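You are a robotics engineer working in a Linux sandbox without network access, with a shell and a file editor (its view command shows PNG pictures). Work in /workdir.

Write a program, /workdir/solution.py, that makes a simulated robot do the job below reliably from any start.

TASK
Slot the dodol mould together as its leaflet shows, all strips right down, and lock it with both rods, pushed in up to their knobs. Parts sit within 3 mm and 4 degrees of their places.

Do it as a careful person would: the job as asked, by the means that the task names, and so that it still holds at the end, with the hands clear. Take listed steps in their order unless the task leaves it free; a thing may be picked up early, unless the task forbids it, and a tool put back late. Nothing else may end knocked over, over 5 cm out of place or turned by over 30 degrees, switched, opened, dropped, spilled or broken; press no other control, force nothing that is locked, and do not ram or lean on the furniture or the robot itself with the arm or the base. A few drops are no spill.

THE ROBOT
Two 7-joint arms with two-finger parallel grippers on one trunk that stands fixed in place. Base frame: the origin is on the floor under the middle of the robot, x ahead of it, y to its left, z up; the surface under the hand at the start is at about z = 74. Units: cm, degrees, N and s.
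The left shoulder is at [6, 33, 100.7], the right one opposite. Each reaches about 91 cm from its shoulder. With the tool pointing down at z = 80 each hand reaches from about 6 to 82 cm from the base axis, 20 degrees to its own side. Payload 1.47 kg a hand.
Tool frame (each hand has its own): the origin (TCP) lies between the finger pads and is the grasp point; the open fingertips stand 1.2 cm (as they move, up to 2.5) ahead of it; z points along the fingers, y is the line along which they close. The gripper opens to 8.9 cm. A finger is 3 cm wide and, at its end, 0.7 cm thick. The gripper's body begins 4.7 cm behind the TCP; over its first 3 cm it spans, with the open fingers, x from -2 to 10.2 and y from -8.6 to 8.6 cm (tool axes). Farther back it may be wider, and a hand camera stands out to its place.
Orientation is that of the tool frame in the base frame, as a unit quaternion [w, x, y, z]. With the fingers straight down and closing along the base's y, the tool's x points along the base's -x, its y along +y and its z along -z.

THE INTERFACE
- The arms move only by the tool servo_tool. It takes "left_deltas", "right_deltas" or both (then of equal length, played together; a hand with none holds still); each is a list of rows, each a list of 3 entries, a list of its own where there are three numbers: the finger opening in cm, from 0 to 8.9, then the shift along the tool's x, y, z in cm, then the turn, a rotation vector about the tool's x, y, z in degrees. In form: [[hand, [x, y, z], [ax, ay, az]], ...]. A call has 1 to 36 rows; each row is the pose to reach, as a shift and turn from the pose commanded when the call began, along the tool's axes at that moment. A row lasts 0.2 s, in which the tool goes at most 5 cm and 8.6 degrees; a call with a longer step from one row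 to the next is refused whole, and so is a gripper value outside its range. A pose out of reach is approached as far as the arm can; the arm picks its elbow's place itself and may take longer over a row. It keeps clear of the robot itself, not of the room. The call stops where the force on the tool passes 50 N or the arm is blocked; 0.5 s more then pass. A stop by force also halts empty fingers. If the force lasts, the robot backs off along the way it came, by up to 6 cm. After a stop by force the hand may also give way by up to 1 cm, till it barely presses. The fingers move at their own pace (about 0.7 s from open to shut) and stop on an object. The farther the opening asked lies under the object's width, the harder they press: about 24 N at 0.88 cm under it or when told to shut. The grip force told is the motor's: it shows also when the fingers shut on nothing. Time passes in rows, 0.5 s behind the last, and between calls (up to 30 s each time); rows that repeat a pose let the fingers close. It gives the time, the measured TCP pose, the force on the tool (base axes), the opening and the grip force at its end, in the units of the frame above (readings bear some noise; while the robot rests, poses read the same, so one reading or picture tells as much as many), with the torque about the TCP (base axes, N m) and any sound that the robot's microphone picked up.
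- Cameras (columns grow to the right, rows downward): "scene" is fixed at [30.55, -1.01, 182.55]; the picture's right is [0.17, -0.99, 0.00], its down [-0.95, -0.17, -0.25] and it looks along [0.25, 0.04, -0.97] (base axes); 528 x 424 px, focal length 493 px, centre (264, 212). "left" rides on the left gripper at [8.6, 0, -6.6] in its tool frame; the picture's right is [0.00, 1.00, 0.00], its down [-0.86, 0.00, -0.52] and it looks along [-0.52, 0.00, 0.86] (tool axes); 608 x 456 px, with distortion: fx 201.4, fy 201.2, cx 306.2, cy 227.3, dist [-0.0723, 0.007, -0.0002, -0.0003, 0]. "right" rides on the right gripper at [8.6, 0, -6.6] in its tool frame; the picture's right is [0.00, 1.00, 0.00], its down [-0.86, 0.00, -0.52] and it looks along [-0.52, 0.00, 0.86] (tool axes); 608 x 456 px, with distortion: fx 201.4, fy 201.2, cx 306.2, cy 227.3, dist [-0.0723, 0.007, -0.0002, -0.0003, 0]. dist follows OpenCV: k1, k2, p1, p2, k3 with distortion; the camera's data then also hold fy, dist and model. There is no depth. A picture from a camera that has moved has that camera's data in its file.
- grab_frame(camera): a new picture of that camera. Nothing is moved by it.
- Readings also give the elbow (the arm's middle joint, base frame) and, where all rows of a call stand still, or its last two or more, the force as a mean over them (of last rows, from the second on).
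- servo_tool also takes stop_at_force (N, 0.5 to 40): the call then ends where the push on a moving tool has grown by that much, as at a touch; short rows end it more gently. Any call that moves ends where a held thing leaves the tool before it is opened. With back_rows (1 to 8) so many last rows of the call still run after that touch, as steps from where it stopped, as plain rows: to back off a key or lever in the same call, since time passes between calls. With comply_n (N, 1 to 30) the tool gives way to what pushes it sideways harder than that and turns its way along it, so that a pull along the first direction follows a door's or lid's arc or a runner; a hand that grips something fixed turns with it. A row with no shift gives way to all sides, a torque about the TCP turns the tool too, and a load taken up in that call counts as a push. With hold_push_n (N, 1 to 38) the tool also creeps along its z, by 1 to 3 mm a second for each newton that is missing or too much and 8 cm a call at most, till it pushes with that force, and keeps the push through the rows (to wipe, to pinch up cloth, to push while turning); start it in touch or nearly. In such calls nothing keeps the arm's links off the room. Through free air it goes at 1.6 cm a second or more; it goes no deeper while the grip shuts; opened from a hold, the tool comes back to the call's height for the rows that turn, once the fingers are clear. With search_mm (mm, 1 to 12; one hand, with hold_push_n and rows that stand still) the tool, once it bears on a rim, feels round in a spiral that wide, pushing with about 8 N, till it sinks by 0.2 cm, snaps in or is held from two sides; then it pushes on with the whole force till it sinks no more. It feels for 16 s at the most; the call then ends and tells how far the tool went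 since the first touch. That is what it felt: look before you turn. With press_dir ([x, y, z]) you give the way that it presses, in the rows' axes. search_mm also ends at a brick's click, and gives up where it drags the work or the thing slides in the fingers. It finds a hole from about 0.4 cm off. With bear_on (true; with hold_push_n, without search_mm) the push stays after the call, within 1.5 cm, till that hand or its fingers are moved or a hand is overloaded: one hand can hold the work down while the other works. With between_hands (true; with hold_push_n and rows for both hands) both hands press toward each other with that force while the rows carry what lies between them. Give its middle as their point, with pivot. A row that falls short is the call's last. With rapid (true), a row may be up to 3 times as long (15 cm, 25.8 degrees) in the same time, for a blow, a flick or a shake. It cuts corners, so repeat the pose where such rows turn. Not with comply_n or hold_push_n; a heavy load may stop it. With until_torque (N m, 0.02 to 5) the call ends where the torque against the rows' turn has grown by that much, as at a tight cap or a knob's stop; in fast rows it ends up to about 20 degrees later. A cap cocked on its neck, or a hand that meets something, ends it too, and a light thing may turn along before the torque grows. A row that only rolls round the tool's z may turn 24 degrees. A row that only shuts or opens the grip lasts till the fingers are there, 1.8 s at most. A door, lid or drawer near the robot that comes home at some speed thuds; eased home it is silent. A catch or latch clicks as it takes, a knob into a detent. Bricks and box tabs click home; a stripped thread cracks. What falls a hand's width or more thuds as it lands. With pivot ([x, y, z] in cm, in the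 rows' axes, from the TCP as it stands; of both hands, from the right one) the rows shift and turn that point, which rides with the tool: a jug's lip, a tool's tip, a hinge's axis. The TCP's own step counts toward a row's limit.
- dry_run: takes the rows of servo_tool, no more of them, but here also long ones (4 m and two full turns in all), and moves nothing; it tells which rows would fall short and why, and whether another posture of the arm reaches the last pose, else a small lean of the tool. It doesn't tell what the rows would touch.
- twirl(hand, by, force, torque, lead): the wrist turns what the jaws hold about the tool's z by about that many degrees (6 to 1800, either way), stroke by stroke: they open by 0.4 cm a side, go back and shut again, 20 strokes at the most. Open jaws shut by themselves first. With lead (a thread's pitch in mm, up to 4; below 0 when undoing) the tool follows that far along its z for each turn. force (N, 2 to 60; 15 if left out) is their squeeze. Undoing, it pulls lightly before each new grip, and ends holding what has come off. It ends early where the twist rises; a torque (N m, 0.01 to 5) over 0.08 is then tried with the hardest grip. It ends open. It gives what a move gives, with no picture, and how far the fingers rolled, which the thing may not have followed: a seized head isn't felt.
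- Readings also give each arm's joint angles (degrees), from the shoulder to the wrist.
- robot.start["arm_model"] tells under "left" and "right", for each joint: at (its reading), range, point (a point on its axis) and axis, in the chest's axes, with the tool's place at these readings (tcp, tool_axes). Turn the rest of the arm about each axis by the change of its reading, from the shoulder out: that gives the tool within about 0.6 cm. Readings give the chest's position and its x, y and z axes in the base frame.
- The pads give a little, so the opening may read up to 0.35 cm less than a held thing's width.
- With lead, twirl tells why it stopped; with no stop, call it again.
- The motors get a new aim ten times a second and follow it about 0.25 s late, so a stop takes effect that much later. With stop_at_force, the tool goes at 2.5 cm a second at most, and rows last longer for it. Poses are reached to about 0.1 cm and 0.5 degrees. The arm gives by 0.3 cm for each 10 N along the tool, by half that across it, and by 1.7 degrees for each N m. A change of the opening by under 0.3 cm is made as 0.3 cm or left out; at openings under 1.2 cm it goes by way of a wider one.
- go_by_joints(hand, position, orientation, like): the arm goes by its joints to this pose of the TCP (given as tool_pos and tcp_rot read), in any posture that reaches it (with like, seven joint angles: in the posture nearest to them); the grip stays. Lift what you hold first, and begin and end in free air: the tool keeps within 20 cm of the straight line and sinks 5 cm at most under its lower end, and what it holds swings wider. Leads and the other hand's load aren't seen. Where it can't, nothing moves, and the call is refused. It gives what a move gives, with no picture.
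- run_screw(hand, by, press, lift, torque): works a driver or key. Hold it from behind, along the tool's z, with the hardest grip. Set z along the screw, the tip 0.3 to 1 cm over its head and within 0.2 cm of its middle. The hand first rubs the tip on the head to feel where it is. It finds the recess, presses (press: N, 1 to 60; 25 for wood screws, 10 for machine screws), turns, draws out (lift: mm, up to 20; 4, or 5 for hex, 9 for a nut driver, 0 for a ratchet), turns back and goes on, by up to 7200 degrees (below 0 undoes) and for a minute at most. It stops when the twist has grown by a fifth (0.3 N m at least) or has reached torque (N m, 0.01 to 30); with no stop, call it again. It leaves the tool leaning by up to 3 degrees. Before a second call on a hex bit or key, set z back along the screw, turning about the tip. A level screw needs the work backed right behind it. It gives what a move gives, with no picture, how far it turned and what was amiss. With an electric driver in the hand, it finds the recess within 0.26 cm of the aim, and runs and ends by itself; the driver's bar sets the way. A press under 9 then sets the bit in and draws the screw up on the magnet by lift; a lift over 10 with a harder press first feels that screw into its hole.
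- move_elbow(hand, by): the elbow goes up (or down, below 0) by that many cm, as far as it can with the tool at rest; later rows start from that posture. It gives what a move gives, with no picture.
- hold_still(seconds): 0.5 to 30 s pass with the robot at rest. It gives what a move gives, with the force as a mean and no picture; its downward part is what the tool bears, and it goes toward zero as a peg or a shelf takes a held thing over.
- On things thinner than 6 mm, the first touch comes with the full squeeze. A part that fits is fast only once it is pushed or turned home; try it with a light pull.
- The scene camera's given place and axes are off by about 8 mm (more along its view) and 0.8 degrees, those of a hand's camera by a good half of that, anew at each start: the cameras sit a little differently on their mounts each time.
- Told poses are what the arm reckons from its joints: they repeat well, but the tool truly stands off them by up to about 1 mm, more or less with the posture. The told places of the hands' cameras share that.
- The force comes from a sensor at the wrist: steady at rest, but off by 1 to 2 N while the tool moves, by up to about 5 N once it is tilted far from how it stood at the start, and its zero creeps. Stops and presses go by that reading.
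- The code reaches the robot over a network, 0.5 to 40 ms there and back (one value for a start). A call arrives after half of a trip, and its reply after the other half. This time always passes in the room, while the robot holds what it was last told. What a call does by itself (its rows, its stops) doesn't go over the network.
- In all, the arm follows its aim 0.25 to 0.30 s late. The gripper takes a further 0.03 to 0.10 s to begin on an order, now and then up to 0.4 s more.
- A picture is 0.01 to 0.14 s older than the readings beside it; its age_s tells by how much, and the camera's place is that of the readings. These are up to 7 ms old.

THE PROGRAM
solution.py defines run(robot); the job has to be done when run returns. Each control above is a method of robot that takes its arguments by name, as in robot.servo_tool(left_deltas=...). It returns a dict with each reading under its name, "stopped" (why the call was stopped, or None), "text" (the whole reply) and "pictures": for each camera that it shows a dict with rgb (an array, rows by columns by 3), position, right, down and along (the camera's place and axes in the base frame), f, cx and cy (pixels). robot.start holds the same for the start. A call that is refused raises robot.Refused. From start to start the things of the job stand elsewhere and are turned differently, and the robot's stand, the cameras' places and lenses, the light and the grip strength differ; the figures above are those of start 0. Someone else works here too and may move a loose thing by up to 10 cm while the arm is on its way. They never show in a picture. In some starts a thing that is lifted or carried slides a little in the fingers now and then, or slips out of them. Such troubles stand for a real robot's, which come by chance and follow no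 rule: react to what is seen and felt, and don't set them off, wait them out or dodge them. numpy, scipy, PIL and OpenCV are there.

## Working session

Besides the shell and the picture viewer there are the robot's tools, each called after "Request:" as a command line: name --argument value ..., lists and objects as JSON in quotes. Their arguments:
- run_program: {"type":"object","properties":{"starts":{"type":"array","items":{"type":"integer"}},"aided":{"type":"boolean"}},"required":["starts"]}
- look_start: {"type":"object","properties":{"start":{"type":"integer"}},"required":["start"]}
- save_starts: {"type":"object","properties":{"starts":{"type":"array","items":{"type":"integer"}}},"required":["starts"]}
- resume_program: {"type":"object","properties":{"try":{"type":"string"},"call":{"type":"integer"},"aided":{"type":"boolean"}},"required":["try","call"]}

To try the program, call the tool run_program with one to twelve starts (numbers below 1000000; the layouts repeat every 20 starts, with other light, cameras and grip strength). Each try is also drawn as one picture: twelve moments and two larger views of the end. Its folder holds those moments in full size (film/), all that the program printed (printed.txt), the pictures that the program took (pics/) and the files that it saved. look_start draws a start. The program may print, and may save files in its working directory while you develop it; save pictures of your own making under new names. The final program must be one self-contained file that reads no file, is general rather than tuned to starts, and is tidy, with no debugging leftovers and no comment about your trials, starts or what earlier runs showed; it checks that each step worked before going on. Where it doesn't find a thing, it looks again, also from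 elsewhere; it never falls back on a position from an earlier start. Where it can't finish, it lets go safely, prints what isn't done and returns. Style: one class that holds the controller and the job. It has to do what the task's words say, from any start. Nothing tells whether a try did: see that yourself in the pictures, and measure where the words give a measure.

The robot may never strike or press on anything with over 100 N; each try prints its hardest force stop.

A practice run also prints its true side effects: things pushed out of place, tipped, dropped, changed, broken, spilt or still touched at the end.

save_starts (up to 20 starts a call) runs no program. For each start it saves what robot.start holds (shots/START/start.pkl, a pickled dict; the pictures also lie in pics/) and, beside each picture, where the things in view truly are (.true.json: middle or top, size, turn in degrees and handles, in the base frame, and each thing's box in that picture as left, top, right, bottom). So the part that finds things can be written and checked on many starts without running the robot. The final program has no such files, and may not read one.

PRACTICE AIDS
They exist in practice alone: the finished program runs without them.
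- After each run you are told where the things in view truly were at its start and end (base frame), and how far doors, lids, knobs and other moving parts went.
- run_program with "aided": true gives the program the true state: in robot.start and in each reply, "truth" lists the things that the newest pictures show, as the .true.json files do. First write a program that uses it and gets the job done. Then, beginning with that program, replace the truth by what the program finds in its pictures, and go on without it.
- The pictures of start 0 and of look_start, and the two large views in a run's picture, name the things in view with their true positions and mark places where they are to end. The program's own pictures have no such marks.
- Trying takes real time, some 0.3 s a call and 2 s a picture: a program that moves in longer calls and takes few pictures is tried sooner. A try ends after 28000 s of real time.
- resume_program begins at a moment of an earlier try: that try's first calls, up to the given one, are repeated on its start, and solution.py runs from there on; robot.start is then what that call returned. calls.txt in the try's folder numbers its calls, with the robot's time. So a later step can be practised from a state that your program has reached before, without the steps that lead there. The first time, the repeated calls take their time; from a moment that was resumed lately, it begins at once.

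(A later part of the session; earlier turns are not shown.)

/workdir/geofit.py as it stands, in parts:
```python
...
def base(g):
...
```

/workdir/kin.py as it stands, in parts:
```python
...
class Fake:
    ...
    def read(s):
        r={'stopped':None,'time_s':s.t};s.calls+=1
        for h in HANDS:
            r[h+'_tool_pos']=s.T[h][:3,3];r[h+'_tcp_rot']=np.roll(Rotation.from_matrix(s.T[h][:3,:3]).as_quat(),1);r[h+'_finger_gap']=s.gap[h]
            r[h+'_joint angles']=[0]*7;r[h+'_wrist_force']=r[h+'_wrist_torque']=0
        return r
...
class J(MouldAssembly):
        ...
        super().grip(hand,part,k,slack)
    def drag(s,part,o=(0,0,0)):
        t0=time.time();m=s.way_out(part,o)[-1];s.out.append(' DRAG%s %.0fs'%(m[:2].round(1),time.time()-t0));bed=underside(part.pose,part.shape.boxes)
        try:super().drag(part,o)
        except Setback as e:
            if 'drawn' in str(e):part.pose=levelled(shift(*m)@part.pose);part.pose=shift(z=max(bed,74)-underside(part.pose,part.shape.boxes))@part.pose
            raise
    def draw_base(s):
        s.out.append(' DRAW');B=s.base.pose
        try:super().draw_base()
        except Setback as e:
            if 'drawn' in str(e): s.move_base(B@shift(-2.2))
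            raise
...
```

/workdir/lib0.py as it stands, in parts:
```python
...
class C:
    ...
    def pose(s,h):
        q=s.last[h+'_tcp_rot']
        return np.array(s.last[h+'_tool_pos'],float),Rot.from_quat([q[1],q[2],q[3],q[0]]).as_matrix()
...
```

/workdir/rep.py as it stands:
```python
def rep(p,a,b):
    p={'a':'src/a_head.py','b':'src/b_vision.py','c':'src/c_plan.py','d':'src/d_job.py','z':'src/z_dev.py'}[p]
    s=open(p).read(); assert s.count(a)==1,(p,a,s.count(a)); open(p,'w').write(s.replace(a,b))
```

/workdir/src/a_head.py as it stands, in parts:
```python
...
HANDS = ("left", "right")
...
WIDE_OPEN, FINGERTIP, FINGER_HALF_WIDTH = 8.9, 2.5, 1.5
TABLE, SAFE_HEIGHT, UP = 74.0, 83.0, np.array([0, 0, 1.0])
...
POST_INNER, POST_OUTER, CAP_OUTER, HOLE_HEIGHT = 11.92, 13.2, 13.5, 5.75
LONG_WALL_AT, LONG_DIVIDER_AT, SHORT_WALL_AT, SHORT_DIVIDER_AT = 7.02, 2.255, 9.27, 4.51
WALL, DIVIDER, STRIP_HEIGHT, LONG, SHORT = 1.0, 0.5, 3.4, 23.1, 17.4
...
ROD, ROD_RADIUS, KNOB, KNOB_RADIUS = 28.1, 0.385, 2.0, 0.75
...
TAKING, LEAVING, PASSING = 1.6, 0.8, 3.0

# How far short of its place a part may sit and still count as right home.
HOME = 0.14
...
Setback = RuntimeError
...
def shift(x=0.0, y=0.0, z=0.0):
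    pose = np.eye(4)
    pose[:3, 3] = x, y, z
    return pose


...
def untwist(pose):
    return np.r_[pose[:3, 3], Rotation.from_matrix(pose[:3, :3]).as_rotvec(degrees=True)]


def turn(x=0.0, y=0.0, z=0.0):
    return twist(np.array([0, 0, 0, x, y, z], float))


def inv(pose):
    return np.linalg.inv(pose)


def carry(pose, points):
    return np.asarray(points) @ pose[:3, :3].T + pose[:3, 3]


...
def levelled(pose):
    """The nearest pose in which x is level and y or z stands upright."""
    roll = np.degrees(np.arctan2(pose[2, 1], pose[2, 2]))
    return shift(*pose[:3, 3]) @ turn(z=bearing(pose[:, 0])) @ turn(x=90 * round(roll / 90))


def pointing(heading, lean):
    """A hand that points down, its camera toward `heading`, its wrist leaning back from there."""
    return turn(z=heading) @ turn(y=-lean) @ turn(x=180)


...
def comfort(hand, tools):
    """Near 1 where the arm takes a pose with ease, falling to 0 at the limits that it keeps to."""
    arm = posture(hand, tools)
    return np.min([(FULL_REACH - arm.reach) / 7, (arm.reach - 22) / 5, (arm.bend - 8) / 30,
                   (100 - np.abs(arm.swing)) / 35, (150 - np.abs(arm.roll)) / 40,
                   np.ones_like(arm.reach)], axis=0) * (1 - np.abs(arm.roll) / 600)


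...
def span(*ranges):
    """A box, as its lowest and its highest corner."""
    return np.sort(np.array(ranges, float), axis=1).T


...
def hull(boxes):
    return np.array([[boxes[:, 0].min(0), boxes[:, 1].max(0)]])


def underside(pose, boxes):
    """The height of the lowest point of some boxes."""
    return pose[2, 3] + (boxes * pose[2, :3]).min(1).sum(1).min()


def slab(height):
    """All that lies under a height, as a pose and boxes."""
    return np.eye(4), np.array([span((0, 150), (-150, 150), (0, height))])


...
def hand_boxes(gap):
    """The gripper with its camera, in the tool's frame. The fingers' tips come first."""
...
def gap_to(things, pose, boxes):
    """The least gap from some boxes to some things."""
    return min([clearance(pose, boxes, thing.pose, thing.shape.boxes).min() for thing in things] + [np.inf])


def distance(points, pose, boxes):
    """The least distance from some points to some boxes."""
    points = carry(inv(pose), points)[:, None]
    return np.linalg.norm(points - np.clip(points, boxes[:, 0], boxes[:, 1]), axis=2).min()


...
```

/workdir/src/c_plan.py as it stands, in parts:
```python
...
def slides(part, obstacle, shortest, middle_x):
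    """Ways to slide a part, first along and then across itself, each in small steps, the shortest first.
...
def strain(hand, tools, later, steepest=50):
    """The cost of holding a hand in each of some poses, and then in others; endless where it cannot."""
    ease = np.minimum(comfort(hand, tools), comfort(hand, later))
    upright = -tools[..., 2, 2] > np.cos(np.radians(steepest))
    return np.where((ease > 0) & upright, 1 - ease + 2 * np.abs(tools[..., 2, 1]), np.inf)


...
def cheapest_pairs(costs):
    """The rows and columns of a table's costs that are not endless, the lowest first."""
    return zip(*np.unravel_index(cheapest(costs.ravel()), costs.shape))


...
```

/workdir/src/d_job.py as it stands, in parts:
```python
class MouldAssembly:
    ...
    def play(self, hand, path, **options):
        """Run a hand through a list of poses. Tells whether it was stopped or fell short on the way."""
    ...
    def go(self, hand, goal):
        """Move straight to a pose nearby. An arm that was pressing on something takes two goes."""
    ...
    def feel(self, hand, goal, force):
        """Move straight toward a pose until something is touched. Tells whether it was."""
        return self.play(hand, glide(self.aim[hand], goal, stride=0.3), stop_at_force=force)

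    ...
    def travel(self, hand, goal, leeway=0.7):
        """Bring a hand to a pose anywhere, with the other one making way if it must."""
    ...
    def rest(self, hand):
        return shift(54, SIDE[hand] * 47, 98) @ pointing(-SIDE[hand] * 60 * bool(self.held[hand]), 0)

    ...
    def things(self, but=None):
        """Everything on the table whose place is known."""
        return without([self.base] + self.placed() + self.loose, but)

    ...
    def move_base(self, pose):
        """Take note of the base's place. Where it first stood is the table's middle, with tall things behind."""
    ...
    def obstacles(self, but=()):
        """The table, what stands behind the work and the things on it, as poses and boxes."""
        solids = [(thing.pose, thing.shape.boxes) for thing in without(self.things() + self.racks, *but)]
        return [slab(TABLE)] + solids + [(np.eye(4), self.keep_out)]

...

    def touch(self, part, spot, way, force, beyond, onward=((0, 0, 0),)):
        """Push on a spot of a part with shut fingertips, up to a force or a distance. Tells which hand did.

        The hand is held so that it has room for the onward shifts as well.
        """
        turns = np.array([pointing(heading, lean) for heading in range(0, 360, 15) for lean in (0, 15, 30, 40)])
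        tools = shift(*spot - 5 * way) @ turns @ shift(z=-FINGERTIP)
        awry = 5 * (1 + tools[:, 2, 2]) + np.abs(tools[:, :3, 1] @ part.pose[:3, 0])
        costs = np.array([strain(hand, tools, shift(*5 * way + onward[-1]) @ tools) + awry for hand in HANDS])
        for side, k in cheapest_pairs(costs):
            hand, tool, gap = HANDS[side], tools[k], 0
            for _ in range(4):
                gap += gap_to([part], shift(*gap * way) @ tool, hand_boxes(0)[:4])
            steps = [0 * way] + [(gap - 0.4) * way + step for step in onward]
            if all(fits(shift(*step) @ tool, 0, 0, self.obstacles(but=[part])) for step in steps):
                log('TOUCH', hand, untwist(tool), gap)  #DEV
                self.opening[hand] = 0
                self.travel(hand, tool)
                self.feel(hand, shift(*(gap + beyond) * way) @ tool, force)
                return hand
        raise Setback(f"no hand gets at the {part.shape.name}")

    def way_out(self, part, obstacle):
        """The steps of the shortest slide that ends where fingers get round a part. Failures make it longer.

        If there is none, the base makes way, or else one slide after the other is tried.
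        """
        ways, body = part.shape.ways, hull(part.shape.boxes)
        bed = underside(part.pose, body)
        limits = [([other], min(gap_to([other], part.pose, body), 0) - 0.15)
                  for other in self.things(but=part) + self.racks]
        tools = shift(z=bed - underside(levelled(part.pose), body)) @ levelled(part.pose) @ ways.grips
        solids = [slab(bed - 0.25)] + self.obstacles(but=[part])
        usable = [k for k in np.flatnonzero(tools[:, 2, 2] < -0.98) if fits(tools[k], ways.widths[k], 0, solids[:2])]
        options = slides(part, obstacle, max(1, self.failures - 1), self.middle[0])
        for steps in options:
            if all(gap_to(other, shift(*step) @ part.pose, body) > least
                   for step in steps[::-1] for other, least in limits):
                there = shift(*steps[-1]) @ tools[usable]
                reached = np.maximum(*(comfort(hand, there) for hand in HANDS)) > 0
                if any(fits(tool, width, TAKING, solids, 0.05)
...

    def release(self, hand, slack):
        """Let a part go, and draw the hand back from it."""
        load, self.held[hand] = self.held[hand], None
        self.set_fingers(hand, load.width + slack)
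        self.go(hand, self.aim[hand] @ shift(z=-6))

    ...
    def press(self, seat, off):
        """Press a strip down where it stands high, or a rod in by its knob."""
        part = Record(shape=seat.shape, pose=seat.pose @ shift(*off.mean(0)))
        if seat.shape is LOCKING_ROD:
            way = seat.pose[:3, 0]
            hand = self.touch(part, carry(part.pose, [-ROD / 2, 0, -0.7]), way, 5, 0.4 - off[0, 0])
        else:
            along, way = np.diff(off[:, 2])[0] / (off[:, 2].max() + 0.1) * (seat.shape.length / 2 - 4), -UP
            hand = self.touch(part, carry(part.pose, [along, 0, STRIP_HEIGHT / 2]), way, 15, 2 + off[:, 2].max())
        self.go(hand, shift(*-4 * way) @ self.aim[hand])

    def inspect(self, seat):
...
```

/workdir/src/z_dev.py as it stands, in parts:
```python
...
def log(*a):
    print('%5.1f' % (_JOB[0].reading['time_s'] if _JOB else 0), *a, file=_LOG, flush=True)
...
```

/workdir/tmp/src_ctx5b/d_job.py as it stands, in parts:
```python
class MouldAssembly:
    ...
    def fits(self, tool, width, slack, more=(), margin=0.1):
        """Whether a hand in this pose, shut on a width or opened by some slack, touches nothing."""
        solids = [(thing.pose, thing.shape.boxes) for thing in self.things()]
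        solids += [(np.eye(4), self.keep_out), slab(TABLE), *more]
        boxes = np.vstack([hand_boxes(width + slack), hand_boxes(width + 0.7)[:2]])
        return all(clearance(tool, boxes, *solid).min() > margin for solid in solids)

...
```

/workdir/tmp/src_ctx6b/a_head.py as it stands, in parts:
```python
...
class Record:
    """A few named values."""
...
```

```bash
cd /workdir && python3 - <<'E'
from rep import rep
s=open('src/d_job.py').read()
i=s.index('    def touch(self, part');j=s.index('    def release(self')
s=s[:i]+'''    def touch(self, part, spot, way, force, beyond, onward=((0, 0, 0),)):
        """Push on a spot of a part with shut fingertips, up to a force or a distance.

        The hand is held so that it has room for the onward shifts as well. Tells which hand did it, if any could.
        """
        turns = np.array([pointing(heading, lean) for heading in range(0, 360, 15) for lean in (0, 15, 30, 40)])
        tools = shift(*spot - 5 * way) @ turns @ shift(z=-FINGERTIP)
        awry = 5 * (1 + tools[:, 2, 2]) + np.abs(tools[:, :3, 1] @ part.pose[:3, 0])
        costs = np.array([strain(hand, tools, shift(*5 * way + onward[-1]) @ tools) + awry for hand in HANDS])
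        for side, k in cheapest_pairs(costs):
            hand, tool, gap = HANDS[side], tools[k], 0
            for _ in range(4):
                gap += gap_to([part], shift(*gap * way) @ tool, hand_boxes(0)[:4])
            steps = [(gap - 0.4) * way + step for step in onward[::-1]] + [0 * way]
            if all(fits(shift(*step) @ tool, 0, 0, self.obstacles(but=[part])) for step in steps):
                log('TOUCH', hand, untwist(tool), gap)  #DEV
                self.opening[hand] = 0
                self.travel(hand, tool)
                self.feel(hand, shift(*(gap + beyond) * way) @ tool, force)
                return hand
        return None

    def push(self, part, spot, way, force, beyond, back):
        """Push on a spot of a part, and draw the hand back by some way."""
        hand = self.touch(part, spot, way, force, beyond)
        if not hand:
            raise Setback(f"no hand gets at the {part.shape.name}")
        self.go(hand, shift(*-back * way) @ self.aim[hand])
        return hand

    def ways_out(self, part, options):
        """Those of some slides that are free, and end where fingers get round the part."""
        ways, body = part.shape.ways, hull(part.shape.boxes)
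        bed = underside(part.pose, body)
        limits = [([other], min(gap_to([other], part.pose, body), 0) - 0.15)
                  for other in self.things(but=part) + self.racks]
        tools = shift(z=bed - underside(levelled(part.pose), body)) @ levelled(part.pose) @ ways.grips
        solids = [slab(bed - 0.25)] + self.obstacles(but=[part])
        usable = [k for k in np.flatnonzero(tools[:, 2, 2] < -0.98) if fits(tools[k], ways.widths[k], 0, solids[:2])]
        for steps in options:
            if all(gap_to(other, shift(*step) @ part.pose, body) > least
                   for step in steps[::-1] for other, least in limits):
                there = shift(*steps[-1]) @ tools[usable]
                reached = np.maximum(*(comfort(hand, there) for hand in HANDS)) > 0
                if any(fits(tool, width, TAKING, solids, 0.05)
                       for tool, width in zip(there[reached], ways.widths[usable][reached])):
                    yield steps

    def drag(self, part, obstacle=(0, 0, 0)):
        """Drag a part by its top to where it can be gripped. Failures make the stroke longer.

        If no short slide will do, the base makes way. Failing that, other slides are tried in turn.
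        """
        options = slides(part, obstacle, max(1, self.failures - 1), self.middle[0])
        promising = list(islice(self.ways_out(part, options), 4))
        if not promising or np.linalg.norm(promising[0][-1]) > 5 or self.failures > 3:
            self.push_base_from(part)
        for steps, aside in product(promising + options[2 * self.failures::7][:4], (0, 0.5, -0.5)):
            steps = steps + DRAG_LAG * steps / np.linalg.norm(steps[-1])
            spot = part.pose[:3, 3] + aside * np.cross(UP, part.pose[:3, 0])
            hand = self.touch(part, spot, -UP, 3, 0.8, steps - 0.3 * UP)
            if hand:
                log('DRAG', part.shape.name, part.pose[:3, 3], steps[-1], len(promising))  #DEV
                start = self.aim[hand]
                self.play(hand, [start] * 2 + [shift(*step) @ start for step in steps], hold_push_n=5)
                self.go(hand, shift(z=4) @ self.aim[hand])
                raise Setback(f"a {part.shape.name} had to be drawn into the open")
        raise Setback(f"no hand gets at the {part.shape.name}")

    def push_base(self, pose, box, way, stroke):
        """Slide the base by pushing on a piece of it, given as a pose on the base and a box."""
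        piece = Record(shape=Record(name="base", boxes=np.array([box])), pose=self.base.pose @ pose)
        hand = self.push(piece, piece.pose[:3, 3], self.base.pose[:3, :3] @ way, 20, stroke, 1)
        self.travel(hand, self.rest(hand))

    def push_base_from(self, part):
        """If a part is hemmed in at one of the base's ends, push the base a little way off, but only once."""
        along = carry(inv(self.base.pose), part.pose[:3, 3])[1]
        end = np.sign(along)
        if abs(along) > POST_OUTER and gap_to([self.base], part.pose, part.shape.boxes) < 2.5 and end != self.pushed:
            self.pushed += end
            self.push_base(shift(0, end * 12.67, 2.8), span((-9, 9), (-0.75, 0.75), (0, 1)), (0, -end, 0), 4)
            raise Setback(f"the base had to be pushed away from a {part.shape.name}")

    def draw_base(self):
        """Draw the base nearer by its front posts, one after the other."""
        post = span((-1.09, 1.09), (-0.7, 0.7), (-1, 1))
        for y, stroke in ((12.7, 3), (-12.6, 2.6)):
            self.push_base(shift(-LONG_WALL_AT, y, HOLE_HEIGHT), post, (-1, 0, 0), stroke)
        raise Setback("the base had to be drawn within reach")

'''+s[j:]
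open('src/d_job.py','w').write(s)
rep('d','''            way = seat.pose[:3, 0]
            hand = self.touch(part, carry(part.pose, [-ROD / 2, 0, -0.7]), way, 5, 0.4 - off[0, 0])
        else:
            along, way = np.diff(off[:, 2])[0] / (off[:, 2].max() + 0.1) * (seat.shape.length / 2 - 4), -UP
            hand = self.touch(part, carry(part.pose, [along, 0, STRIP_HEIGHT / 2]), way, 15, 2 + off[:, 2].max())
        self.go(hand, shift(*-4 * way) @ self.aim[hand])
''','''            self.push(part, carry(part.pose, [-ROD / 2, 0, -0.7]), seat.pose[:3, 0], 5, 0.4 - off[0, 0], 4)
        else:
            along = np.diff(off[:, 2])[0] / (off[:, 2].max() + 0.1) * (seat.shape.length / 2 - 4)
            self.push(part, carry(part.pose, [along, 0, STRIP_HEIGHT / 2]), -UP, 15, 2 + off[:, 2].max(), 4)
''')
rep('a','''# How far short of its place''','''# How far a dragged part lags behind the fingers.
DRAG_LAG = 0.3

# How far short of its place''')
k=open('kin.py').read()
a=k.index('    def drag(s,part');b=k.index('    def draw_base(s)')
k=k[:a]+'''    def touch(s,part,spot,way,force,beyond,onward=((0,0,0),)):
        s.last=np.array(onward[-1])*[1,1,0];return super().touch(part,spot,way,force,beyond,onward)
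    def drag(s,part,o=(0,0,0)):
        t0=time.time();bed=underside(part.pose,part.shape.boxes);B=s.base.pose
        try:super().drag(part,o)
        except Setback as e:
            if 'drawn' in str(e):
                m=s.last*(1-.3/np.linalg.norm(s.last));s.out.append(' DRAG%s %.0fs'%(m[:2].round(1),time.time()-t0));part.pose=levelled(shift(*m)@part.pose);part.pose=shift(z=max(bed,74)-underside(part.pose,part.shape.boxes))@part.pose
            if 'pushed' in str(e): s.out.append(' PUSH %.0fs'%(time.time()-t0));s.move_base(B@shift(y=-3.8*np.sign(carry(inv(B),part.pose[:3,3])[1])))
            raise
'''+k[b:]
open('kin.py','w').write(k)
E
./build.sh; time python3 kin.py 036_start82:535 036_start82:980 0 10 11 13 1214 | cut -c1-330; MORE=1 python3 kin.py 8 7 | cut -c1-300
```

```text
1942 solution.py
2 [59.  7.] -3 cpu12 t548 calls212 n12 gap0.4 R(0,0) R(0,0) PUSH 0s DRAG[0. 3.] 2s DRAG[-0. -1.] 0s R(0,0)>L(5,15)[30,61] L(4,0)>R(-14,12)[0,12] L(4,0)>R(-14,12)[0,12]
     ['s8 Setback: the base had to be pushed away from a short divider', 's8 Setback: a short divider had to be drawn into the open'] []
2 [58.  6.] -8 cpu8 t440 calls168 n12 gap0.0 PUSH 0s DRAG[1.1 2.1] 1s L(7,0)>R(0,0)[60,30] L(4,0)>R(-14,12)[0,12] L(4,0)>R(-14,12)[0,12]
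     ['s8 Setback: the base had to be pushed away from a short divider', 's8 Setback: a short divider had to be drawn into the open'] []
0 [55.  8.] -6 cpu17 t660 calls275 n12 gap4.5 L(0,0) DRAG[-0.  1.] 0s L(2,0)>R(-5,0)[30,60] L(0,0) L(0,0) L(0,0) R(0,0) L(0,0) R(0,0) R(0,0) L(4,0)>R(-14,12)[0,12] L(4,0)>R(-14,12)[0,12]
     ['s1 Setback: a long wall had to be drawn into the open'] []
10 [67.  3.] 4 cpu16 t671 calls271 n12 gap5.6 L(3,15) DRAG[-0.1  2.1] 0s L(2,0)>R(-5,0)[30,60] L(0,0) L(0,0) R(0,15) R(0,0) R(0,15) R(-0,12) R(0,0) L(4,0)>R(-14,12)[0,12] L(4,0)>R(-14,12)[0,12]
     ['s1 Setback: a long wall had to be drawn into the open'] []
11 [49.  9.] 4 cpu19 t658 calls275 n12 gap3.9 L(0,0) L(0,15) L(0,0) L(0,15) L(0,0) DRAG[-1.5 -0.3] 0s L(0,0)>R(5,15)[30,61] L(0,0) R(0,0) R(0,0) L(4,0)>R(-14,12)[0,12] L(4,0)>R(-14,12)[0,12]
     ['s5 Setback: a short wall had to be drawn into the open'] []
13 [70. -2.] 6 cpu12 t669 calls272 n12 gap4.4 L(-10,24) L(0,0) L(-3,12) L(0,15) R(-5,0) DRAG[-2.1 -0.1] 0s R(0,0)>L(-5,15)[60,33] R(-0,12) R(-0,12) R(-0,12) L(4,0)>R(-14,12)[0,12] L(4,0)>R(-14,12)[0,12]
     ['s5 Setback: a short wall had to be drawn into the open'] ['s4 R65', 's5 R65']
1214 [68. 11.] -2 cpu13 t625 calls259 n12 gap5.2 DRAW L(-0,12) L(0,0) L(0,0) L(0,0) L(-1,24) R(0,0) L(-5,12) R(-5,12) R(-0,12) L(4,0)>R(-14,12)[0,12] L(4,0)>R(-14,12)[0,12]
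     ['s0 Setback: the base had to be drawn within reach'] []
8 [68. -2.] 4 cpu245 t813 calls327 n12 gap4.8 L(-5,24) L(0,0) L(-0,12) L(0,0) R(-5,0) R(0,0) R(-0,12) R(-0,12) R(-0,12) L(4,0)>R(-14,12)[0,12] L(0,0)>R(-15,36)[0,36]
     ['s1 Setback: the right hand has nowhere to look from'] []
7 [52.  8.] 4 cpu19 t819 calls329 n12 gap4.6 L(0,0) L(0,0) L(0,0) L(0,0) R(0,0) R(0,0) R(0,0) R(0,0) R(0,0) L(4,0)>R(-14,12)[0,12] L(0,0)>R(-15,36)[0,36]
     [] []
real	0m54.706s
user	1m36.530s
sys	0m0.995s
```

```bash
cd /workdir; wc -l src/*.py; cat build.sh
```

```text
   383 src/a_head.py
   393 src/b_vision.py
   165 src/c_plan.py
   929 src/d_job.py
    72 src/z_dev.py
  1942 total
#!/bin/sh
cd /workdir
if [ "$1" = final ]; then cat src/[a-y]_*.py | grep -v '#DEV$' > solution.py; else cat src/*.py > solution.py; fi
python3 -m py_compile solution.py && wc -l solution.py
```

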